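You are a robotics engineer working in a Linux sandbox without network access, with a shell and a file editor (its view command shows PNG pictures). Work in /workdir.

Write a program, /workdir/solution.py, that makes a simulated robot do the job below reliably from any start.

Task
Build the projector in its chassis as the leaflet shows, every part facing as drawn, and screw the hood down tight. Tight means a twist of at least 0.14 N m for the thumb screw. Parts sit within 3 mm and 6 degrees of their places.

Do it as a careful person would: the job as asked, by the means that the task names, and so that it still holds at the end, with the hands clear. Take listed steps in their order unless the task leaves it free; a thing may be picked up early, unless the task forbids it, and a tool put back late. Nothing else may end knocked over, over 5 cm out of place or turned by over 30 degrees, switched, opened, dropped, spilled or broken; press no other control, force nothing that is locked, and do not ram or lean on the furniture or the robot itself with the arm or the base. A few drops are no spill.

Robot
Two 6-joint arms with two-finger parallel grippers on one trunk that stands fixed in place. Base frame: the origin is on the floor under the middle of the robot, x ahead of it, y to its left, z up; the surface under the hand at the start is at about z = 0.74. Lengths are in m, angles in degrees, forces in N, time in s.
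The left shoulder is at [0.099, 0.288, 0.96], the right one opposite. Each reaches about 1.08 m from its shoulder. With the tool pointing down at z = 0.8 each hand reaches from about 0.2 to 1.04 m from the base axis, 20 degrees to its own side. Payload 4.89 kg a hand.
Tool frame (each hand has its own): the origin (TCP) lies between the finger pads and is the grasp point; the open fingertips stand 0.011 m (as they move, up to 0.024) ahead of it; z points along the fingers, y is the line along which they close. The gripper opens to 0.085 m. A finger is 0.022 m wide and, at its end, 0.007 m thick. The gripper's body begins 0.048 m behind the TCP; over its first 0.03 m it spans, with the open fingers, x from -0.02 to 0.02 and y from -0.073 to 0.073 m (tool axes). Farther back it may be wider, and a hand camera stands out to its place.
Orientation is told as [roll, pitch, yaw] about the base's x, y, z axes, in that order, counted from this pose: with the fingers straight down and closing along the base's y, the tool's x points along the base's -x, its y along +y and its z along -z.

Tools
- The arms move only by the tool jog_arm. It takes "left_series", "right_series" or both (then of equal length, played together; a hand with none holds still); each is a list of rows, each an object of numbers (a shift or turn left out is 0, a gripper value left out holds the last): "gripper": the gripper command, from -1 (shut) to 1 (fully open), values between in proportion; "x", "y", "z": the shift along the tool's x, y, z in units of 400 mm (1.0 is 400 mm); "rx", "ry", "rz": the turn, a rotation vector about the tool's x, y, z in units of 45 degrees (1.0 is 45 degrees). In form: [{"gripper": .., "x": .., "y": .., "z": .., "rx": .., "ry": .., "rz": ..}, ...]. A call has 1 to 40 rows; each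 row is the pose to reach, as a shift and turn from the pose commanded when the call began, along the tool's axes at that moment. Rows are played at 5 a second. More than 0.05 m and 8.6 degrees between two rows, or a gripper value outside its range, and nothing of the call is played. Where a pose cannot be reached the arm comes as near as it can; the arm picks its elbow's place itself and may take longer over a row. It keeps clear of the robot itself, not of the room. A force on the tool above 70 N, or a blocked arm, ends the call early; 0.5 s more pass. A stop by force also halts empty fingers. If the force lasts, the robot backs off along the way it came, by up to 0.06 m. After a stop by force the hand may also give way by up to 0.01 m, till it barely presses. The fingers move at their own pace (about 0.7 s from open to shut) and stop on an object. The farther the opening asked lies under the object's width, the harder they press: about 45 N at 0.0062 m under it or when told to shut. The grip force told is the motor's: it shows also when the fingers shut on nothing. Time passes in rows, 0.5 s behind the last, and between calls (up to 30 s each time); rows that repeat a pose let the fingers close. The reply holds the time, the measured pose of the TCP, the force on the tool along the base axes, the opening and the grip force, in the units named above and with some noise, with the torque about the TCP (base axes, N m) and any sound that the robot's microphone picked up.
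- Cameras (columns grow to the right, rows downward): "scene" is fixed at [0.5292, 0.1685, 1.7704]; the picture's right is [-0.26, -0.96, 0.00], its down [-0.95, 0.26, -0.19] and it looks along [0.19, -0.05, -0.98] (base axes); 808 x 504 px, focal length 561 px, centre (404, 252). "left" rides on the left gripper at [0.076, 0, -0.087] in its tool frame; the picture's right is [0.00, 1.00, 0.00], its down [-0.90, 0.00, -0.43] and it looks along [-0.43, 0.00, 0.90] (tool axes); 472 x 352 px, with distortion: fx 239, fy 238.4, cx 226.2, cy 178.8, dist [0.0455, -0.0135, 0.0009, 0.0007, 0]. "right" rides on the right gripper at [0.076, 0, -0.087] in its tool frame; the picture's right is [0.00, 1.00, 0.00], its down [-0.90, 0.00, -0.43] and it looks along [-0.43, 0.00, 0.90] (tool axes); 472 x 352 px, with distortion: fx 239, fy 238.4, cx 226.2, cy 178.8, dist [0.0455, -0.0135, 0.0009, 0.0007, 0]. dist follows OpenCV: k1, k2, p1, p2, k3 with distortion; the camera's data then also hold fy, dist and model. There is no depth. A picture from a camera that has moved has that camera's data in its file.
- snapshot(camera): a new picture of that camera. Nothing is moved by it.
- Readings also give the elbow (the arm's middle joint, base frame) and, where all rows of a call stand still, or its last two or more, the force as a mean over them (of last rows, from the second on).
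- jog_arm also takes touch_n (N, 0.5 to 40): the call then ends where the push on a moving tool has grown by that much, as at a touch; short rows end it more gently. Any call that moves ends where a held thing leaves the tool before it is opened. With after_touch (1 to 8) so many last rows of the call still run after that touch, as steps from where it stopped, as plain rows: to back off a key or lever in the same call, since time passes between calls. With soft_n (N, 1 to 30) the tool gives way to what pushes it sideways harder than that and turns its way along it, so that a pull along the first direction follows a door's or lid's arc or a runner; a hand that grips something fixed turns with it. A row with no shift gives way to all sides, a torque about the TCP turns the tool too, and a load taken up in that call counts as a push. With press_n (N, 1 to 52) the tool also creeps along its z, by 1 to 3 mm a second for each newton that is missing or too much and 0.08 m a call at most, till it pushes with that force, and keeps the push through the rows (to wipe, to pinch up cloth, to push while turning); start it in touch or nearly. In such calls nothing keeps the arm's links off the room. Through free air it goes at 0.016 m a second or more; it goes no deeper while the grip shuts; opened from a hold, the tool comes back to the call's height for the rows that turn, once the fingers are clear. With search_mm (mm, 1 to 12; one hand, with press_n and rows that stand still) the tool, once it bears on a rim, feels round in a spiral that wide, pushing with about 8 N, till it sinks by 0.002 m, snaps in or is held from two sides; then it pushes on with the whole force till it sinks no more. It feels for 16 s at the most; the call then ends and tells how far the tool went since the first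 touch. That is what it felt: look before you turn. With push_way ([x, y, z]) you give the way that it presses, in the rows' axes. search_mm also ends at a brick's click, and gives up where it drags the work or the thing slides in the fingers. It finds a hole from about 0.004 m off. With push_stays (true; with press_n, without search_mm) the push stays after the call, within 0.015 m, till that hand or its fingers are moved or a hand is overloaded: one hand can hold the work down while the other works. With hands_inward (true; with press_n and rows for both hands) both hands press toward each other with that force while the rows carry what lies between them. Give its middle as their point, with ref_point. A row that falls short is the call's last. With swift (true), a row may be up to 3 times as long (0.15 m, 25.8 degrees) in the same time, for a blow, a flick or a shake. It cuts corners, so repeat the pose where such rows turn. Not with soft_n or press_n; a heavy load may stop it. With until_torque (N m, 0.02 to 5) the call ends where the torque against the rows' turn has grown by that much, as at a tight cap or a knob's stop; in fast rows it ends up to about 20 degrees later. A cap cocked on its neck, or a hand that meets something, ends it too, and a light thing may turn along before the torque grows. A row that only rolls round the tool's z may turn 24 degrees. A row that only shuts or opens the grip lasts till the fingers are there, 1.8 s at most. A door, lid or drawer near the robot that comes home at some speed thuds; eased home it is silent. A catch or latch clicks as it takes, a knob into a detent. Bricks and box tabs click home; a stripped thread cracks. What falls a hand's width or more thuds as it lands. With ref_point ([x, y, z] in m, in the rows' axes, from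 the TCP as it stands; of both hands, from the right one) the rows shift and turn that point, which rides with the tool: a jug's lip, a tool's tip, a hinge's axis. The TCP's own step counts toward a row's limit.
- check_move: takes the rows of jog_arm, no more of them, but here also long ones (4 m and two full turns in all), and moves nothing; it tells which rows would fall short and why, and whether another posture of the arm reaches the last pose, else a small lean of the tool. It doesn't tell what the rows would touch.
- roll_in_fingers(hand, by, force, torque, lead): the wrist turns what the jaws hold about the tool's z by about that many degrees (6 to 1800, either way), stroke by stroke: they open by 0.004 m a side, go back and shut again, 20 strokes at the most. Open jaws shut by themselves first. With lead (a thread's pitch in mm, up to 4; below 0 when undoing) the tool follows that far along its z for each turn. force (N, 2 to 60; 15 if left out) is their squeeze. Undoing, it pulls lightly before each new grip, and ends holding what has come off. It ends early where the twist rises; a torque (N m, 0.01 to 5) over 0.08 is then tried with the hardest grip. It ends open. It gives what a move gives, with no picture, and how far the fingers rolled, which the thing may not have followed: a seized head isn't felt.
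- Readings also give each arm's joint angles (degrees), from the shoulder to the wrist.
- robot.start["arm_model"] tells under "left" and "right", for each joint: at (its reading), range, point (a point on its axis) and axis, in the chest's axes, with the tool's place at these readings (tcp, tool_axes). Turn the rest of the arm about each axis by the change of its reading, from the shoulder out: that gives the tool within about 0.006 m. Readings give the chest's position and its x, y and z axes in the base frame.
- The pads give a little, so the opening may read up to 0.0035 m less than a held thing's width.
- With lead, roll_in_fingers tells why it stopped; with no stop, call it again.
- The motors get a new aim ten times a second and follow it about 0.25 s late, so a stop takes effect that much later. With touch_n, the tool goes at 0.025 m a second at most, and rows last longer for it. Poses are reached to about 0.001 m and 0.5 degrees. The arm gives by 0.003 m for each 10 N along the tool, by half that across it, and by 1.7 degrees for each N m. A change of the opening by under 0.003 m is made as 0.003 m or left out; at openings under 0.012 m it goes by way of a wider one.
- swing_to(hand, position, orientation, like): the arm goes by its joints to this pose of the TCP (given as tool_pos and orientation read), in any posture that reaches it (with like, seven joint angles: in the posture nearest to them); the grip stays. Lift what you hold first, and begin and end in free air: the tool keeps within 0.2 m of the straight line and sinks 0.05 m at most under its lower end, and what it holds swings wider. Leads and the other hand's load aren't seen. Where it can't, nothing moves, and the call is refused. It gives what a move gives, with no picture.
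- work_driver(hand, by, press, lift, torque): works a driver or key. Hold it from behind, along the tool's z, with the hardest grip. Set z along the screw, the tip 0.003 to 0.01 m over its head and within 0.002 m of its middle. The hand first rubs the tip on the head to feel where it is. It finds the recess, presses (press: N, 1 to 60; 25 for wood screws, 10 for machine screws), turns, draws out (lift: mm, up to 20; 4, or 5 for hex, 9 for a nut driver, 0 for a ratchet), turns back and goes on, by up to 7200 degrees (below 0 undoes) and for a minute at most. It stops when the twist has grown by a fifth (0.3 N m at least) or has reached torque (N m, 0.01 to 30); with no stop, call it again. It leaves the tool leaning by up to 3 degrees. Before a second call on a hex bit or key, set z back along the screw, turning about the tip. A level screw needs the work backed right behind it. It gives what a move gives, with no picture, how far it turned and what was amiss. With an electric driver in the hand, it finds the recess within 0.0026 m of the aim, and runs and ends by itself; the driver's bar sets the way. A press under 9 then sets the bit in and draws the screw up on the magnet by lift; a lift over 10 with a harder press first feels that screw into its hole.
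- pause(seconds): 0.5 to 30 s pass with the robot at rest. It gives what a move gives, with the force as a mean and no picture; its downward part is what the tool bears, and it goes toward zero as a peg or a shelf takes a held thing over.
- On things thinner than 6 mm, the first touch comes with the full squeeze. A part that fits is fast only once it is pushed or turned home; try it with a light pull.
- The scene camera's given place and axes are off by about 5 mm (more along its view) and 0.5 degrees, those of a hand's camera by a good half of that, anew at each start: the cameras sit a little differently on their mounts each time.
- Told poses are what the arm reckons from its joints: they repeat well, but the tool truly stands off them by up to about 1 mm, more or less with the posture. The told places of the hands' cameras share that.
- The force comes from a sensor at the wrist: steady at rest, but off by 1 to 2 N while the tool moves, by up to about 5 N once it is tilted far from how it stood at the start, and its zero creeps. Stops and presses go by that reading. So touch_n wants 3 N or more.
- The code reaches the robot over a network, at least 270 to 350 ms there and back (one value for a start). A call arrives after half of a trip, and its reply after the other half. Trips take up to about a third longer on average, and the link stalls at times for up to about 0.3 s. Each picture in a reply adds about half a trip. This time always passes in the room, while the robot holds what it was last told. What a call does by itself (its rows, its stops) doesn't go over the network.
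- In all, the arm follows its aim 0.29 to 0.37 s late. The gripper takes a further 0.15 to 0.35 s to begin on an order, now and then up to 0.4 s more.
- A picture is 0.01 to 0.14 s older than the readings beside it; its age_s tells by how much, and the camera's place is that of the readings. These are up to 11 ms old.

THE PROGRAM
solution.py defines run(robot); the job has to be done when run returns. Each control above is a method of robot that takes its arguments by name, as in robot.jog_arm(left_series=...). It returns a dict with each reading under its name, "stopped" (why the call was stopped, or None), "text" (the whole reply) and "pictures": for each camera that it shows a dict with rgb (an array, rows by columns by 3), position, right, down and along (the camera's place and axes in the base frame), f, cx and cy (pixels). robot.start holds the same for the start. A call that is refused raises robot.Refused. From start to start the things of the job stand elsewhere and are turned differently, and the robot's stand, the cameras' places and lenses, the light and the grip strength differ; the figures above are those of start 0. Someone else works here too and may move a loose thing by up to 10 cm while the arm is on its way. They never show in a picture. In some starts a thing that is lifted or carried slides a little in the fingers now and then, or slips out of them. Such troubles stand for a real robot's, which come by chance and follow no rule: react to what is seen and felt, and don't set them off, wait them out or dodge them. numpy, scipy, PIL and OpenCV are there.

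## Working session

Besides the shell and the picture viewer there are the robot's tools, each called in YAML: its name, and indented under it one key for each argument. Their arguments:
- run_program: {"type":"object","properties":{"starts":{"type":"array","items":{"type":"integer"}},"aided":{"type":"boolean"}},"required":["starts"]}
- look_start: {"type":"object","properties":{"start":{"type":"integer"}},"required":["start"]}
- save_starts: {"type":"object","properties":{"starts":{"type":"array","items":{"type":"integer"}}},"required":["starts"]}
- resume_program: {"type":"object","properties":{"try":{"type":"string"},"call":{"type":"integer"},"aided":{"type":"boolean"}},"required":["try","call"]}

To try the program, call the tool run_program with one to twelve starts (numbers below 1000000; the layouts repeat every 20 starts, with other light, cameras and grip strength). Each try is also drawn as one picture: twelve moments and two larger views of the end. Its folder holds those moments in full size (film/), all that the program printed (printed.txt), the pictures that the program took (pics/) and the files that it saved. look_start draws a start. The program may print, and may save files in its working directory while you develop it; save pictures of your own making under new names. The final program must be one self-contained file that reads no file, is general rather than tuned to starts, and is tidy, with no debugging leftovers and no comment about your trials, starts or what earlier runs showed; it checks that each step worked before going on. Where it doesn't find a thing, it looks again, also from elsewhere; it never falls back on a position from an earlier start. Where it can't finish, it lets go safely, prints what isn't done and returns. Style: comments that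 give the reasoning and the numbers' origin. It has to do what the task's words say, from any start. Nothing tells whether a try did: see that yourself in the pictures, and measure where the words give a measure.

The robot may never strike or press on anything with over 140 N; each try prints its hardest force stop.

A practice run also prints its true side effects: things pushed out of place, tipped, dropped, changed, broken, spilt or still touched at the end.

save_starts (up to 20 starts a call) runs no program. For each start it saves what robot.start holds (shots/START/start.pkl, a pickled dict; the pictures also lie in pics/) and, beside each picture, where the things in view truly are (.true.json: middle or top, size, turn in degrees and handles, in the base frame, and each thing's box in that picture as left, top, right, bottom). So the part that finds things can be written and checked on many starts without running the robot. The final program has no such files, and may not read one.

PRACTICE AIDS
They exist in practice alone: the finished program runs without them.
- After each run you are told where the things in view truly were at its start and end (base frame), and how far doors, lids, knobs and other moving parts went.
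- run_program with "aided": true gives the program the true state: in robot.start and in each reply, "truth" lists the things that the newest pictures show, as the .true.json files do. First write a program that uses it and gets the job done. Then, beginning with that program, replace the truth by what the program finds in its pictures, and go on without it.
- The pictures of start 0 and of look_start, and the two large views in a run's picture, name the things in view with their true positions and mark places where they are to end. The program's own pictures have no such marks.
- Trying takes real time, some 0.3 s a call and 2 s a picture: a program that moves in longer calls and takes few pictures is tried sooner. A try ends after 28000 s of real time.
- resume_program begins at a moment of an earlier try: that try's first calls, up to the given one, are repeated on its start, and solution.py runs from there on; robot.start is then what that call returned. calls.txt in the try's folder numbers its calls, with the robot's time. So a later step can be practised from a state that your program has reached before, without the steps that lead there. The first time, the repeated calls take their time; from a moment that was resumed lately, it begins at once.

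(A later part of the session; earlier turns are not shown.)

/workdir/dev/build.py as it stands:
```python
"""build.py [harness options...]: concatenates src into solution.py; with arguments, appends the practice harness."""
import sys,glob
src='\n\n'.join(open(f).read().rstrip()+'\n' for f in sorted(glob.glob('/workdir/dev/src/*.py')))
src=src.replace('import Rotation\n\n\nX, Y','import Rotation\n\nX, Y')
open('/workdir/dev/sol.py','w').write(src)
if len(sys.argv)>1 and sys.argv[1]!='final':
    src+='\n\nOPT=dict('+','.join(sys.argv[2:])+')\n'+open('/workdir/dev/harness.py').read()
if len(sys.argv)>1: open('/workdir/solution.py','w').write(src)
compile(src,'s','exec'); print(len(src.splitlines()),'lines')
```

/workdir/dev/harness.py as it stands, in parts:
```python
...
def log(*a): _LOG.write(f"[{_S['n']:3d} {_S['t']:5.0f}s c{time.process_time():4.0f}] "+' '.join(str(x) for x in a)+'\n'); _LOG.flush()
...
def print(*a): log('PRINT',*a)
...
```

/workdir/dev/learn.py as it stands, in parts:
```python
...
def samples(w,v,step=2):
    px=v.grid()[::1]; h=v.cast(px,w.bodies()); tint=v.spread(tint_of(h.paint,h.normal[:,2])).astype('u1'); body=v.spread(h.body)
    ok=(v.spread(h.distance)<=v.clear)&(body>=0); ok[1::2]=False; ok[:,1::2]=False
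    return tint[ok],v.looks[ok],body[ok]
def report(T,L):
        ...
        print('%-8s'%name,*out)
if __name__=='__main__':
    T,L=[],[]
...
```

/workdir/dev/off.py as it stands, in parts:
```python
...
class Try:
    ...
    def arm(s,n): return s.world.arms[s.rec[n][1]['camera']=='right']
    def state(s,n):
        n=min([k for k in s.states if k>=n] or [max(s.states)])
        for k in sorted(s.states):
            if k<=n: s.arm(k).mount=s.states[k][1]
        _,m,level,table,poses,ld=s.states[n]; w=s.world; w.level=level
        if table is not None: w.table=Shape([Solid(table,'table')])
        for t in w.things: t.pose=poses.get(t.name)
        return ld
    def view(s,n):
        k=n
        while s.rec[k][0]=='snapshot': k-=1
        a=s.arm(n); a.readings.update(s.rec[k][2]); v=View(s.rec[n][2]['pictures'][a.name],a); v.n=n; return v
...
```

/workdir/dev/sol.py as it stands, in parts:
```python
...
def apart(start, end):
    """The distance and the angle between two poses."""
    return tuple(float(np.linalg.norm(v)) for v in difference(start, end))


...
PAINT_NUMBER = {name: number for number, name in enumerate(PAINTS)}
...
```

```bash
cd /workdir; dev/lg 013:10 | head -120
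```

```text
57 seen lamp 2 l (957.4 175.5 760.8|125.2 -129.3 0) score 6738 votes .76 share .95 worst .93 lead 2 FLIP ERR(.4 -.6 -.2 yaw 0 tilt 180/0)
59 seen lamp 3 l (957.3 175.7 760.7|125.8 -128.8 0) score 10121 votes .72 share .92 worst .87 lead 37 ERR(.3 -.4 -.3 yaw 1 tilt 180/0)
61 seen lamp 4 l (957.3 175.7 760.9|125.8 -128.8 0) score 13030 votes .68 share .91 worst .86 lead 2 ERR(.3 -.4 -.1 yaw 1 tilt 180/0)
63 seen lamp 5 l (957.3 175.7 760.9|125.7 -128.8 0) score 15689 votes .65 share .91 worst .85 lead 64 ERR(.3 -.4 -.1 yaw 1 tilt 180/0)
63 plan lamp left width 44 STOP (605 135 754.1|-69.3 69.3 69.3) lean 45->45 tip [2.8 . 8.5]
72 hold (-.8 -.8 -1.2|-.3 .2 -.6) ERR(.4 -.3 -.4 yaw 10 tilt 90/90)
76 reply jog_arm ["stopped in row 5 (left hand): touch"]
76 let go lamp in seat (-139.3 -152.4 -17.2|127.4 -.2 -127.1) F [-3.4 1.8 .9] gape 5 ERR(.5 -.2 -.1 yaw -39 tilt 90/90)
83 seen lamp 2 l (605.1 135.4 754.1|69.7 69 -69.7) score 7745 votes .71 share .86 worst .80 lead 29 FLIP ERR(.1 .4 0 yaw -117 tilt 90/90)
85 seen lamp 3 l (604.9 135.3 754.4|-69 69.5 69) score 11470 votes .72 share .85 worst .80 lead 18 FLIP ERR(-.1 .3 .3 yaw -136 tilt 90/90)
87 seen lamp 4 l (604.9 135.4 754.3|69.7 69 -69.7) score 15552 votes .70 share .87 worst .80 lead 1 FLIP ERR(-.1 .4 .2 yaw -105 tilt 90/90)
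89 seen lamp 5 l (604.8 135.4 754.4|-68.9 69.5 68.9) score 19935 votes .70 share .88 worst .79 lead 46 FLIP ERR(-.2 .4 .3 yaw -105 tilt 90/90)
89 plan lamp left width 44 final lean 45->45 tip [-2.8 . 2.8]
99 hold (1 -.6 .6|-.2 -.3 0) ERR(.7 .2 .1 yaw 0 tilt 0/180)
99 refit chassis (.2 .3 .1|0 0 -.1) ERR(.3 -.1 .3 yaw -0)
103 reply jog_arm ["stopped in row 13 (left hand): touch"]
103 let go lamp in seat (0 .1 -.3|-.1 -.3 .4) F [1.8 1.1 1.1] gape 8 ERR(.5 -.2 0 yaw 0 tilt 0/179)
108 ASTRAY lamp [ 1.87489e+03 -1.40000e-01] ERR(.5 -.2 0 yaw 0 tilt 0/180)
110 seen lamp 2 l (758.2 -4.7 770.7|128 -126.6 0) score 4215 votes -.03 share .92 worst .89 lead 228 FLIP UNSURE ERR(.2 -.8 -.3 yaw 1 tilt 180/180)
112 seen lamp 3 l (757.9 -4.6 771|128.2 -126.3 0) score 6694 votes .01 share .89 worst .85 lead 402 UNSURE ERR(-.1 -.7 0 yaw 1 tilt 180/180)
114 seen lamp 4 l (757.7 -4.5 770.9|128.2 -126.3 0) score 9801 votes .11 share .89 worst .78 lead 430 ERR(-.3 -.6 -.1 yaw 1 tilt 180/180)
114 refit chassis (-.2 -.5 -.2|0 0 .1) ERR(.1 -.5 .1 yaw 0)
114 seated False lamp (0 -.3 -.1|-180 -1.3 .1)
114 plan lamp left width 44 STOP (605 135 754.1|69.3 69.3 -69.3) lean 45->45 tip [-2.8 . -2.8]
125 hold (-1.3 -.1 -.7|-.8 -.2 .6) ERR(0 .4 .6 yaw -2 tilt 90/90)
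129 reply jog_arm ["stopped in row 5 (left hand): touch"]
129 let go lamp in seat (-140.2 -153.1 -16.4|.2 89.9 .1) F [2.1 1.2 .6] gape 8 ERR(-.2 .6 .6 yaw 46 tilt 90/90)
136 seen lamp 2 l (605 135.1 754.6|-69.3 69.2 69.3) score 8129 votes .74 share .88 worst .84 lead 9 FLIP ERR(0 .1 .5 yaw -11 tilt 90/90)
138 seen lamp 3 l (605.2 134.8 754.4|-69.5 69.1 69.5) score 11741 votes .75 share .85 worst .81 lead 21 ERR(.2 -.2 .3 yaw 176 tilt 90/90)
140 seen lamp 4 l (605.2 134.7 754.4|69.1 69.4 -69.1) score 15995 votes .76 share .86 worst .81 lead 48 FLIP ERR(.2 -.3 .3 yaw -143 tilt 90/90)
143 seen lamp 5 l (605.3 134.7 754.2|-69.4 69.2 69.4) score 19912 votes .73 share .87 worst .78 lead 54 FLIP ERR(.3 -.3 .1 yaw -86 tilt 90/90)
143 plan lamp left width 44 final lean 45->45 tip [-2.8 . 2.8]
153 hold (.7 -.6 .3|-.1 -.2 0) ERR(.6 -.1 0 yaw -0 tilt 0/179)
153 refit chassis (.5 .5 .3|0 0 -.2) ERR(.6 0 .4 yaw -0)
157 let go lamp in seat (-.2 -.5 -.5|-.2 -.3 -.2) F [1.2 1.3 5.1] gape 8 ERR(.3 0 -.1 yaw -0 tilt 0/179)
162 ASTRAY lamp [ 1.86866e+03 -1.50000e-01] ERR(.3 0 -.1 yaw -0 tilt 0/180)
164 seen lamp 2 l (758.2 -5 770.9|127.3 -127.3 0) score 4338 votes -.04 share .94 worst .92 lead 284 FLIP UNSURE ERR(.2 -1.1 -.1 yaw 0 tilt 180/180)
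166 seen lamp 3 l (757.9 -4.7 771.1|128 -126.6 0) score 6574 votes .04 share .89 worst .86 lead 347 UNSURE ERR(-.1 -.8 .1 yaw 1 tilt 180/180)
168 seen lamp 4 l (757.8 -4.6 771.1|127.8 -126.8 0) score 9333 votes .12 share .91 worst .84 lead 423 ERR(-.2 -.7 .1 yaw 0 tilt 180/180)
168 refit chassis (-.5 -1 -.2|0 -.1 .1) ERR(.1 0 .3 yaw -0)
168 seated False lamp (-.5 -.4 -.1|180 .8 -.1)
168 plan lamp left width 44 STOP (605 135 754.1|-69.3 69.3 69.3) lean 45->45 tip [-2.8 . -2.8]
178 hold (-.7 -.5 -.8|-.7 -.2 -.1) ERR(.9 -1 .1 yaw -84 tilt 90/90)
181 reply jog_arm ["stopped in row 5 (left hand): touch"]
181 let go lamp in seat (-139.4 -152.9 -16.8|-127.1 -.2 127.4) F [-3.4 1.8 1.3] gape 8 ERR(.4 -.5 .2 yaw 37 tilt 90/90)
188 seen lamp 2 l (605.3 135.2 754.1|69.6 69.1 -69.6) score 7915 votes .73 share .87 worst .80 lead 0 FLIP ERR(.3 .2 0 yaw -5 tilt 90/90)
190 seen lamp 3 l (604.9 135.2 754.5|69.4 69.2 -69.4) score 11472 votes .75 share .84 worst .76 lead 3 ERR(-.1 .2 .4 yaw 19 tilt 90/90)
192 seen lamp 4 l (605.1 135.2 754.4|-69.1 69.4 69.1) score 15267 votes .71 share .86 worst .75 lead 47 FLIP ERR(.1 .2 .3 yaw 75 tilt 90/90)
194 seen lamp 5 l (604.9 135.1 754.3|69.4 69.2 -69.4) score 19822 votes .73 share .86 worst .79 lead 33 FLIP ERR(-.1 .1 .2 yaw 85 tilt 90/90)
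194 plan lamp left width 44 final lean 45->45 tip [-2.8 . 2.8]
203 hold (.6 -.5 .4|0 -.2 -.1) ERR(.1 -.1 -.1 yaw -0 tilt 0/179)
203 refit chassis (0 .5 .1|0 0 .1) ERR(.1 .5 .4 yaw 0)
207 reply jog_arm ["stopped in row 13 (left hand): touch"]
207 let go lamp in seat (.1 -.3 -.3|-.1 -.2 .3) F [1.8 1.1 .8] gape 8 ERR(-.2 .3 .1 yaw 0 tilt 0/179)
212 ASTRAY lamp [ 1.87694e+03 -1.50000e-01] ERR(-.2 .3 .1 yaw -1 tilt 0/180)
214 seen lamp 2 l (757.9 -5.2 770.8|127.9 -126.6 0) score 4429 votes -.05 share .95 worst .92 lead 272 FLIP UNSURE ERR(-.1 -.3 -.2 yaw -0 tilt 180/180)
216 seen lamp 3 l (757.7 -5.1 771.1|-128.2 126.4 0) score 6846 votes .01 share .90 worst .84 lead 450 UNSURE ERR(-.3 -.2 .1 yaw -0 tilt 180/180)
218 seen lamp 4 l (757.4 -5 771.1|128.3 -126.2 0) score 10116 votes .10 share .89 worst .84 lead 446 ERR(-.6 -.1 .1 yaw -0 tilt 180/180)
218 refit chassis (0 -.4 -.2|0 0 .1) ERR(0 .1 .3 yaw 0)
218 seated False lamp (.1 -.5 -.1|-180 -1.4 0)
218 plan lamp left width 44 STOP (605 135 754.1|-69.3 69.3 69.3) lean 45->45 tip [-2.8 . -2.8]
228 hold (-.2 -.8 -.3|-.3 .1 -.1) ERR(1.3 -.4 -.7 yaw 113 tilt 90/90)
232 reply jog_arm ["stopped in row 5 (left hand): touch"]
232 let go lamp in seat (-140.1 -152.9 -16.9|126.5 -.5 -127.5) F [-3.3 1.5 1.2] gape 8 ERR(.9 0 -.8 yaw -17 tilt 90/90)
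239 seen lamp 2 l (604.7 135.2 754|69.1 69.4 -69.1) score 7928 votes .73 share .87 worst .81 lead 11 FLIP ERR(.7 -.8 -.1 yaw 26 tilt 90/90)
241 seen lamp 3 l (604.4 135.3 754.2|-69.6 69.1 69.6) score 11627 votes .73 share .85 worst .80 lead 8 FLIP ERR(.4 -.7 .1 yaw 21 tilt 90/90)
243 seen lamp 4 l (604.4 135.3 754.2|-69.5 69.1 69.5) score 15747 votes .71 share .87 worst .80 lead 17 ERR(.4 -.7 .1 yaw 87 tilt 90/90)
245 seen lamp 5 l (604.3 135.1 754.1|-69.5 69.1 69.5) score 19962 votes .72 share .87 worst .78 lead 13 ERR(.3 -.9 0 yaw 89 tilt 90/90)
245 plan lamp left width 44 final lean 45->45 tip [-2.8 . 2.8]
255 hold (.6 -.7 .3|-.1 -.2 -.1) ERR(.3 -.6 -.5 yaw 0)
255 refit chassis (.2 .4 .1|0 0 -.1) ERR(.2 .5 .3 yaw -0)
259 reply jog_arm ["stopped in row 13 (left hand): touch"]
259 let go lamp in seat (-.1 -.1 -.3|.2 -.1 .1) F [1. .9 1.3] gape 8 ERR(.1 .4 -.1 yaw 0 tilt 0/1)
264 ASTRAY lamp [ 1.86343e+03 -1.20000e-01] ERR(1.1 .4 -.1 yaw 0)
266 seen lamp 2 l (758 -5.3 770.7|0 0 -89.8) score 4368 votes -.04 share .94 worst .93 lead 484 UNSURE ERR(1 -.4 -.3 yaw 0)
268 seen lamp 3 l (757.5 -5 771.1|0 0 -89.4) score 6548 votes .04 share .89 worst .77 lead 231 UNSURE ERR(.5 -.1 .1 yaw 1)
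270 seen lamp 4 l (757.4 -4.9 771.1|0 0 -89.5) score 9194 votes .12 share .90 worst .74 lead 218 ERR(.4 0 .1 yaw 0)
270 refit chassis (-.3 -.4 -.1|0 -.1 .1) ERR(-.1 .1 .2 yaw 0)
270 seated True lamp (0 -.4 -.1|0 0 .5)
270 PRINT The lamp is in its seat.
275 seen funnel 2 r (696 78 762.4|0 0 -120.3) score 4697 votes .64 share .80 worst .78 lead 729 ERR(0 0 1.6 yaw 1)
275 plan funnel right width 46 final lean 0->0 tip [ . . -4.]
285 hold (.1 0 0|0 0 0) ERR(.2 .4 1.3 yaw -0)
285 refit chassis (0 0 .6|0 0 0) ERR(-.1 .1 .8 yaw 0)
289 reply jog_arm ["stopped in row 12 (right hand): touch"]
289 let go funnel in seat (-.2 -.1 1.1|0 0 -.1) F [-.3 .7 1. ] gape 8 ERR(-.3 .3 1.6 yaw -0)
296 ASTRAY lamp [ 1.47114e+03 -1.30000e-01] ERR(.4 0 .1 yaw 0)
296 seen funnel 2 r (757.4 -41.7 772.8|0 0 -89.7) score 4681 votes .81 share .86 worst .83 lead 795 ERR(.4 .3 1.9 yaw 0)
296 refit chassis (0 .3 .4|0 0 0) ERR(-.1 .4 1.2 yaw 0)
296 seated True funnel (.1 -.5 .1|0 0 .3)
296 PRINT The funnel is in its seat.
301 seen first fresnel lens 2 l (789.7 244.4 766.9|0 0 90.1) score 3821 votes .90 share .88 worst .82 lead 1742 ERR(-.3 -.6 -.1 yaw -180)
301 plan first fresnel lens left width 52 final lean 0->0 tip [. . .]
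312 hold (-.1 -.2 -2.2|-.1 -.7 -.2) ERR(0 .2 .9 yaw -180 tilt 1/0)
312 refit chassis (-.1 -.2 -.8|0 0 0) ERR(-.3 .2 .4 yaw 0)
316 reply jog_arm ["stopped in row 16 (left hand): touch"]
316 let go first fresnel lens in seat (-.6 .2 1|0 -.1 0) F [-.5 -.4 .8] gape 8 ERR(-.1 .8 1.4 yaw -180 tilt 0/1)
321 ASTRAY first fresnel lens [ 9.9475e+02 -1.1000e-01] ERR(-.1 .8 1.4 yaw -180)
323 seen first fresnel lens 2 l (758.4 -75.3 771.7|0 0 -90.2) score 2149 votes .07 share .94 worst .93 lead 2037 UNSURE ERR(.4 -.3 -.3 yaw 180)
325 seen first fresnel lens 3 l (758.3 -75.4 771.8|0 0 -90) score 2962 votes .12 share .88 worst .78 lead 3035 ERR(.3 -.4 -.2 yaw 180)
325 refit chassis (.2 -.2 0|0 0 -.1) ERR(-.1 -.1 .3 yaw -0)
325 seated True first fresnel lens (.3 .3 -.5|0 0 0)
325 PRINT The first fresnel lens is in its seat.
329 seen second fresnel lens 2 l (790 124.1 766.9|0 0 90.1) score 3519 votes .89 share .93 worst .90 lead 1508 ERR(0 -.9 -.1 yaw -180)
329 plan second fresnel lens left width 52 final lean 0->0 tip [. . .]
340 hold (-.6 -.3 -1.5|-.1 -1 0) ERR(-.2 .5 2 yaw 180 tilt 1/0)
340 refit chassis (-.2 .4 0|0 0 .1) ERR(-.3 .3 .3 yaw 0)
342 reply jog_arm ["stopped in row 16 (left hand): touch"]
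343 reply jog_arm ['the left tool went since the first touch: [-.0006, .0004, -.0004]']
343 let go second fresnel lens in seat (-1.1 -.3 1|.3 1.4 1.7) F [ 4.4 10.4 7.4] gape 8 ERR(-.6 .4 1.4 yaw -179 tilt 1/1)
350 seen second fresnel lens 2 l (757.7 -116.6 772.1|0 0 -89.3) score 2449 votes .12 share .90 worst .89 lead 2819 ERR(-.3 -.6 .1 yaw 180)
350 refit chassis (.2 -.2 .1|.1 .1 .2) ERR(0 -.9 .4 yaw 0)
350 seated True second fresnel lens (-.2 -.4 -.2|.1 -.1 .4)
350 PRINT The second fresnel lens is in its seat.
354 seen picture panel 2 l (790.4 204.2 767.2|0 0 90.1) score 3778 votes .83 share .81 worst .80 lead 2561 ERR(.4 -.8 .2 yaw -180)
354 plan picture panel left width 52 final lean 0->0 tip [. . .]
364 ASTRAY second fresnel lens [ 5.7347e+02 -5.2000e-01] ERR(-.3 -.6 .1 yaw 180)
364 hold (-.6 0 -.4|0 -.1 0) ERR(-.5 .7 .8 yaw -180)
364 refit chassis (-.3 .2 -.1|0 0 0) ERR(-.4 -.7 .4 yaw 0)
368 reply jog_arm ["stopped in row 16 (left hand): touch"]
```

```bash
cd /workdir && dev/lg 013:10 368 999 "refit|PRINT The|ASTRAY" | cut -c1-175
```

```text
368 reply jog_arm ["stopped in row 16 (left hand): touch"]
368 let go picture panel in seat (-.2 .6 .6|0 .1 -.1) F [-.7 . .5] gape 8 ERR(.3 .6 .9 yaw -180)
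375 seen picture panel 2 l (758.4 -95.9 772|0 0 -89.7) score 2224 votes .32 share .82 worst .81 lead 987 ERR(.4 .1 0 yaw -180)
375 seated True picture panel (.2 .1 -.4|.1 0 0)
379 seen mirror 2 l (790.6 164.8 766.9|0 0 -90) score 3396 votes .78 share .89 worst .85 lead 809 ERR(.6 -.2 -.1 yaw -0)
379 plan mirror left width 5 final lean 0->0 tip [ . -8. .]
388 hold (.2 -.7 .3|-.2 -.3 -.6) ERR(1.3 .4 -.4 yaw 1 tilt 1/0)
392 let go mirror in seat (.2 -.2 -.6|.4 .1 .1) F [-.2 .4 3.1] gape 8 ERR(.6 .2 .1 yaw 0 tilt 1/0)
399 seen mirror 2 l (758.2 -149.6 771.7|0 0 -45.3) score 2083 votes .73 share .96 worst .95 lead 117 ERR(.2 -.6 -.3 yaw -0)
401 seen mirror 3 l (757.9 -149.3 772|0 0 -44.8) score 2769 votes .71 share .89 worst .84 lead 764 ERR(-.1 -.3 0 yaw 0)
401 seated True mirror (0 -.4 0|0 -.1 .1)
407 seen lens unit 2 r (563.6 37.8 761.7|0 0 -84.5) score 4915 votes .91 share .94 worst .91 lead 502 ERR(-.4 .6 1.7 yaw -0)
407 plan lens unit right width 32 final lean 0->0 tip [ . -. -4.]
417 hold (-.7 .3 1|.4 -.9 .6) ERR(.7 .5 .4 yaw -0 tilt 1/0)
421 reply jog_arm ["stopped in row 12 (right hand): touch"]
421 let go lens unit in seat (.3 .2 -.1|.2 .2 .4) F [-.1 1.1 1. ] gape 8 ERR(1 .4 -.1 yaw -0 tilt 0/1)
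428 seen lens unit 2 r (690.6 -148.8 771.3|.6 -1.7 -88.5) score 2441 votes .46 share .78 worst .69 lead 433 ERR(.5 -.1 1 yaw 1 tilt 2/0)
428 seated True lens unit (.4 .3 -.2|1.5 -.7 1.4)
433 seen board 2 l (790.5 84.3 764.9|0 0 -90.1) score 3822 votes .85 share .94 worst .92 lead 606 ERR(.5 -.8 -.1 yaw -0)
433 plan board left width 56 final lean 0->0 tip [. . .]
442 hold (-.3 0 -.2|0 -.1 0) ERR(.7 .6 -.1 yaw 0 tilt 0/1)
446 let go board in seat (.1 .2 -.6|0 .3 -.1) F [-1. -.3 4.9] gape 5 ERR(.7 .3 0 yaw 0)
453 seen board 2 l (683.7 -83.8 770.7|0 0 -.1) score 2302 votes .55 share .91 worst .85 lead 145 ERR(-.2 -.8 .7 yaw -0)
455 seen board 3 l (683.8 -83 770.2|0 0 0) score 2903 votes .33 share .90 worst .89 lead 578 ERR(-.1 0 .2 yaw 0)
455 seated True board (-.2 -.1 -.1|-.1 -.1 -.1)
461 seen fan 2 r (519.8 -115.6 761.6|0 0 138.9) score 3096 votes .89 share .86 worst .84 lead inf ERR(-.2 .4 1.6 yaw 180)
461 plan fan right width 40 final lean 0->0 tip [ . . -4.]
469 reply jog_arm ['stopped in row 19 (right hand): the held thing left the tool; the commanded pose is now the measured one']
469 PRINT Trying again: the fan has slipped out of the fingers.
482 seen fan 2 r (610.1 -68.8 761.4|-32.8 177 0) score 3622 votes .88 share .92 worst .89 lead inf ERR(.1 .2 1.4 yaw 0 tilt 180/0)
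482 plan fan right width 40 final lean 0->0 tip [ . . -4.]
492 hold (-.6 0 4.8|.2 -.6 .3) ERR(-.1 -.4 1.4 yaw 180 tilt 1/0)
496 reply jog_arm ["stopped in row 11 (right hand): touch"]
496 let go fan in seat (-.2 -.5 1.2|-.3 -.1 .1) F [.4 1.1 1. ] gape 3 ERR(-.4 .2 1.9 yaw 179 tilt 0/1)
503 seen fan 2 r (695.7 -24.4 770.7|0 0 -89.3) score 1484 votes .47 share .81 worst .68 lead inf ERR(-.3 -.4 .7 yaw -179)
503 seated True fan (.1 -.4 -.3|0 -.1 .6)
507 seen hood 2 r (703.1 -437.2 766|0 0 170.9) score 53929 votes 1.00 share .92 worst .90 lead 851 ERR(.1 .8 .9 yaw -0)
507 plan hood right width 16 final lean 0->0 tip [ . . 30.5]
515 reply jog_arm ['stopped in row 6 (right hand): the held thing left the tool; the commanded pose is now the measured one']
515 PRINT Trying again: the hood has slipped out of the fingers.
527 seen hood 2 r (705.6 -399.1 765.9|.4 -.6 -178.1) score 59395 votes .99 share .97 worst .96 lead 1932 ERR(.6 0 .8 yaw -0)
527 plan hood right width 16 final lean 0->0 tip [ . . 30.5]
536 hold (-.2 .1 .1|.2 .1 -.1) ERR(-.1 .4 .7 yaw -0)
540 let go hood in seat (-.3 -.2 -.5|.1 0 .3) F [-.4 1.2 4. ] gape 8 ERR(0 1 .8 yaw 0)
547 seen hood 2 r (730 -80.4 776.1|0 0 -89.7) score 51569 votes .91 share .94 worst .94 lead 2168 ERR(0 .6 1 yaw 0)
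547 seated True hood (.2 -.2 -.3|0 -.1 .2)
552 seen first thumb screw 2 r (702.5 -232.9 751.8|-59.1 -75.2 -59.1) score 1519 votes .71 share .93 worst .90 lead 621 ERR(.4 .3 .8 yaw -176 tilt 90/90)
552 plan first thumb screw right width 22 STOP (560 0 750.6|35.2 -84.9 35.2) lean 0->0 tip [-5. . -.]
561 hold (-.1 .1 -.1|0 0 0) ERR(.7 .5 1.5 yaw 49 tilt 90/90)
565 reply jog_arm ["stopped in row 6 (right hand): touch"]
565 let go first thumb screw in seat (-167.3 -220.8 -63.7|100.9 -42 100.7) F [. .4 .9] gape 8 ERR(.4 .5 .9 yaw 30 tilt 90/90)
572 seen first thumb screw 2 r (559 2.1 751.7|35.7 -84.8 35.7) score 1414 votes .73 share .92 worst .89 lead 804 ERR(-.4 -.1 .7 yaw 90 tilt 90/90)
572 plan first thumb screw right width 22 final lean 30->60 tip [-2.6 . -1.5]
582 hold (-.1 .1 0|0 0 0) ERR(-.6 .1 0 yaw -11)
586 reply jog_arm ["stopped in row 12 (right hand): touch"]
586 let go first thumb screw in seat (.2 -.2 .2|-.1 .3 -60.3) F [-.7 1.5 1.7] gape 8 ERR(-.2 -.1 0 yaw -11)
593 seen first thumb screw 2 r (782.5 -165.4 815.7|-.3 -2.3 -16.2) score 1200 votes .77 share .87 worst .85 lead 647 ERR(.8 .5 .6 yaw 123 tilt 2/0)
593 seated True first thumb screw (-.1 -.1 .2|1.6 -2 73.7)
597 seen second thumb screw 2 r (781.7 -276.3 751.8|-126 -2.8 -126) score 1450 votes .66 share .92 worst .90 lead 686 ERR(-.4 .3 .8 yaw -1 tilt 90/90)
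597 plan second thumb screw right width 22 final lean 30->60 tip [-2.6 . -1.5]
606 hold (0 0 0|0 0 0) ERR(-.1 -.9 .3 yaw 0)
610 reply jog_arm ["stopped in row 12 (right hand): touch"]
610 let go second thumb screw in seat (-.5 .5 -.3|-.1 .3 -44.9) F [-.7 1.1 1.3] gape 8 ERR(-.8 .1 .1 yaw 1)
617 seen second thumb screw 2 r (677.5 4.5 815.9|1.4 -.7 123.6) score 1281 votes .79 share .91 worst .87 lead 523 ERR(-.6 .6 .8 yaw -100 tilt 1/0)
617 seated True second thumb screw (0 .5 .5|-1.7 -.7 -146.8)
623 reply roll_in_fingers ['fingers rolled: 1060', 'strokes: 7']
624 reply roll_in_fingers ['fingers rolled: 900', 'strokes: 6']
625 reply roll_in_fingers ['fingers rolled: 205', 'strokes: 4', 'stopped: the twist at the wrist rose to the torque asked for']
632 seen first thumb screw 2 r (781.7 -164.8 811.1|.8 -.3 51.9) score 1232 votes .77 share .88 worst .83 lead 668 ERR(-.3 .3 1 yaw -161 tilt 1/0)
638 reply roll_in_fingers ['fingers rolled: 1060', 'strokes: 7']
639 reply roll_in_fingers ['fingers rolled: 900', 'strokes: 6']
640 reply roll_in_fingers ['fingers rolled: 205', 'strokes: 4', 'stopped: the twist at the wrist rose to the torque asked for']
647 seen second thumb screw 2 r (678 5.4 811.4|-.7 -.3 -174.3) score 1217 votes .78 share .87 worst .80 lead 615 ERR(0 .4 1.3 yaw -25)
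647 END pics 169
```

```bash
cd /workdir && python dev/off.py 013:10 55,57,59,61,63,81,83,85,264,266,268,270 lamp - plain
```

```text
(no output)
```

View /workdir/dev/out/m.png

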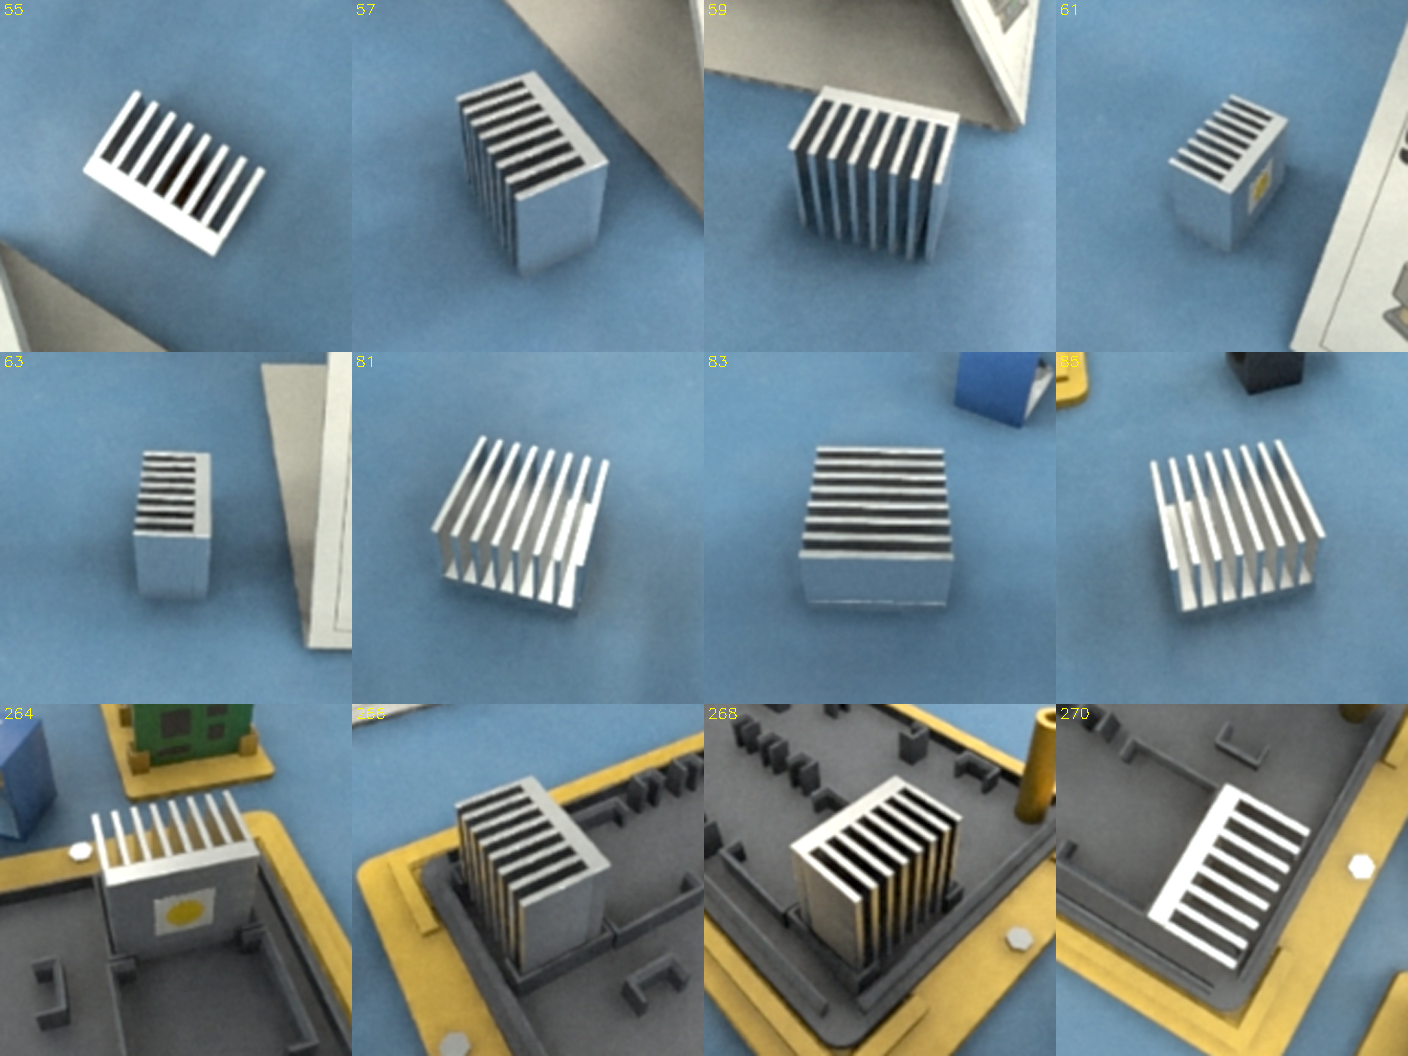

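```bash
cd /workdir/dev
cat > learn2.py <<'EOF'
"""Paint statistics from whole tries: each view is paired with the state a little later if the things stood still."""
from learn import *
def good_views(t):
    ns=sorted(t.states)
    for i,n in enumerate(ns):
        if i<23: continue
        m=ns[min(i+2,len(ns)-1)]; a,b=t.states[n],t.states[m]
        if a[5] or all(p is None or (apart(p,b[4][k])[0]<2.5) for k,p in a[4].items()):
            t.state(n if a[5] else m); t.arm(n).mount=a[1]; yield t.view(n)
if __name__=='__main__':
    T,L=[],[]
    for r in sys.argv[1:]:
        t=Try(r)
        for v in good_views(t):
            a,b,_=samples(t.world,v); keep=~np.isin(a//2,[PAINT_NUMBER[k] for k in ('table','chassis','print','yellow')])|(np.arange(len(a))%10==0); T.append(a[keep]); L.append(b[keep])
    report(np.concatenate(T),np.vstack(L))
EOF
python learn2.py 013:10; python - <<'EOF'
from off import *
t=Try('013:10')
for n in list(range(303,312))+list(range(338,345)):
    name,kw,r=t.rec[n]
    if name=='snapshot': continue
    rows=kw.get('left_series'); 
    print(n,len(rows),'g' if 'gripper' in rows[0] else '',kw.get('touch_n'),np.array(r['left_tool_pos'])*1000,r['left_orientation'],r['left_contact_force'],r['left_finger_gap'],r['left_grip_force'],[x['centre'] for x in r.get('truth',[]) if 'fresnel' in x['name']])
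EOF
```

```text
unknown  - ((64, 67, 68), 0.28, 0.05/0.03) n2766 ll1.2
table    ((90, 130, 159), 0.09, 0.02/0.01) n148816 ll8.4 -
gripper  - -
yellow   ((193, 156, 65), 0.17, 0.07/0.03) n18596 ll5.9 ((121, 97, 36), 0.23, 0.26/0.09) n3399 ll3.4
bin      ((175, 150, 54), 0.08, 0.10/0.03) n1037 ll5.5 ((129, 115, 47), 0.19, 0.07/0.03) n2180 ll4.8
chassis  ((72, 74, 74), 0.19, 0.02/0.01) n23267 ll8.0 ((37, 39, 39), 0.35, 0.03/0.01) n5841 ll7.0
brass    ((166, 132, 46), 0.23, 0.13/0.05) n7607 ll4.1 ((78, 63, 21), 0.29, 0.26/0.08) n19290 ll3.3
steel    ((193, 197, 190), 0.27, 0.03/0.01) n19903 ll7.2 ((74, 79, 78), 0.32, 0.16/0.02) n25739 ll4.2
dark     ((74, 76, 72), 0.56, 0.06/0.01) n19159 ll4.0 ((60, 63, 62), 0.67, 0.06/0.02) n12582 ll4.4
white    ((232, 234, 220), 0.16, 0.02/0.01) n107171 ll8.4 ((133, 137, 131), 0.31, 0.05/0.01) n54549 ll6.7
print    - ((195, 196, 179), 0.15, 0.01/0.01) n22568 ll8.1
black    ((63, 66, 65), 0.22, 0.02/0.01) n19669 ll7.6 ((29, 32, 35), 0.21, 0.09/0.02) n21225 ll6.1
grey     ((96, 99, 99), 0.26, 0.02/0.01) n4902 ll7.5 ((70, 72, 71), 0.26, 0.04/0.01) n5503 ll7.3
blue     ((80, 125, 185), 0.17, 0.05/0.01) n35595 ll7.1 ((44, 75, 116), 0.22, 0.12/0.02) n18572 ll6.3
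orange   ((199, 109, 51), 0.16, 0.11/0.03) n2634 ll5.3 ((108, 58, 26), 0.28, 0.22/0.07) n4291 ll3.9
red      ((176, 65, 59), 0.15, 0.09/0.04) n2089 ll5.1 ((102, 39, 28), 0.20, 0.20/0.13) n5367 ll3.6
green    ((57, 112, 70), 0.10, 0.04/0.05) n3531 ll5.6 ((37, 66, 36), 0.16, 0.23/0.10) n12642 ll3.4
ribbed   - ((82, 87, 82), 0.29, 0.08/0.02) n14645 ll5.2
screen   - ((25, 23, 20), 0.26, 0.33/0.06) n5693 ll0.4
led      - ((85, 75, 36), 0.22, 0.52/0.19) n225 ll0.4
303 22  None [791.7 245.5 836.6] [-2.8, 6.0, 20.2] [0.4, 0.4, 0.4] 0.068 0.0 [[0.79, 0.245, 0.767], [0.79, 0.125, 0.767]]
304 11  None [789.6 245.1 830.3] [0.1, 0.3, 90.2] [-0.4, 0.3, 0.2] 0.068 0.1 [[0.79, 0.245, 0.767], [0.79, 0.125, 0.767]]
306 4  5 [789.9 244.4 823.3] [0.1, -0.2, 90.1] [-0.1, 0.4, -0.3] 0.068 0.0 [[0.79, 0.245, 0.767], [0.79, 0.125, 0.767]]
307 11  5 [790.2 244.3 788.5] [0.0, -0.2, 90.1] [-0.2, -0.2, 0.5] 0.068 0.1 [[0.79, 0.245, 0.767], [0.79, 0.125, 0.767]]
308 1 g None [790.3 244.4 787.6] [0.1, -0.2, 90.1] [-0.1, -0.1, 0.3] 0.0521 28.7 [[0.79, 0.245, 0.767], [0.79, 0.125, 0.767]]
309 7  None [789.5 244.4 822.1] [0.1, -0.2, 90.1] [-0.4, 0.1, -0.5] 0.0521 29.3 [[0.79, 0.245, 0.802], [0.79, 0.125, 0.767]]
310 22  None [762.8 -17.5 857.8] [0.1, -0.4, -58.2] [-0.2, 0.3, 0.1] 0.0521 29.7 [[0.764, -0.018, 0.837], [0.79, 0.125, 0.767]]
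311 6  None [758.2 -74.5 857. ] [0.0, -0.2, -89.8] [-0.2, 0.1, -0.1] 0.0521 29.3 [[0.758, -0.075, 0.837], [0.79, 0.125, 0.767]]
338 22  None [763.1 -74.3 855.7] [0.1, -0.2, -58.2] [-0.5, 0.5, -0.4] 0.0521 29.3 [[0.758, -0.075, 0.772], [0.764, -0.076, 0.835]]
339 6  None [ 758.1 -116.7  856. ] [0.1, -0.1, -90.1] [-0.7, 0.4, -0.7] 0.0521 29.2 [[0.758, -0.075, 0.772], [0.758, -0.118, 0.835]]
341 12  5 [ 758.3 -116.1  810.2] [0.1, 0.9, -90.1] [-0.8, 0.0, 0.1] 0.0521 29.0 [[0.758, -0.075, 0.772], [0.758, -0.117, 0.789]]
342 17  6 [ 758.1 -115.9  792.9] [0.1, 0.9, -90.1] [-0.3, -0.3, 0.8] 0.0521 29.6 [[0.758, -0.075, 0.772], [0.758, -0.117, 0.772]]
343 5  None [ 757.6 -115.6  792.4] [0.3, 2.4, -88.3] [4.4, 10.4, 7.4] 0.0521 29.0 [[0.758, -0.074, 0.772], [0.758, -0.116, 0.772]]
344 1 g None [ 757.5 -115.4  792.1] [0.4, 2.5, -88.4] [-0.8, -0.6, 0.3] 0.068 0.2 [[0.758, -0.074, 0.772], [0.758, -0.116, 0.772]]
```

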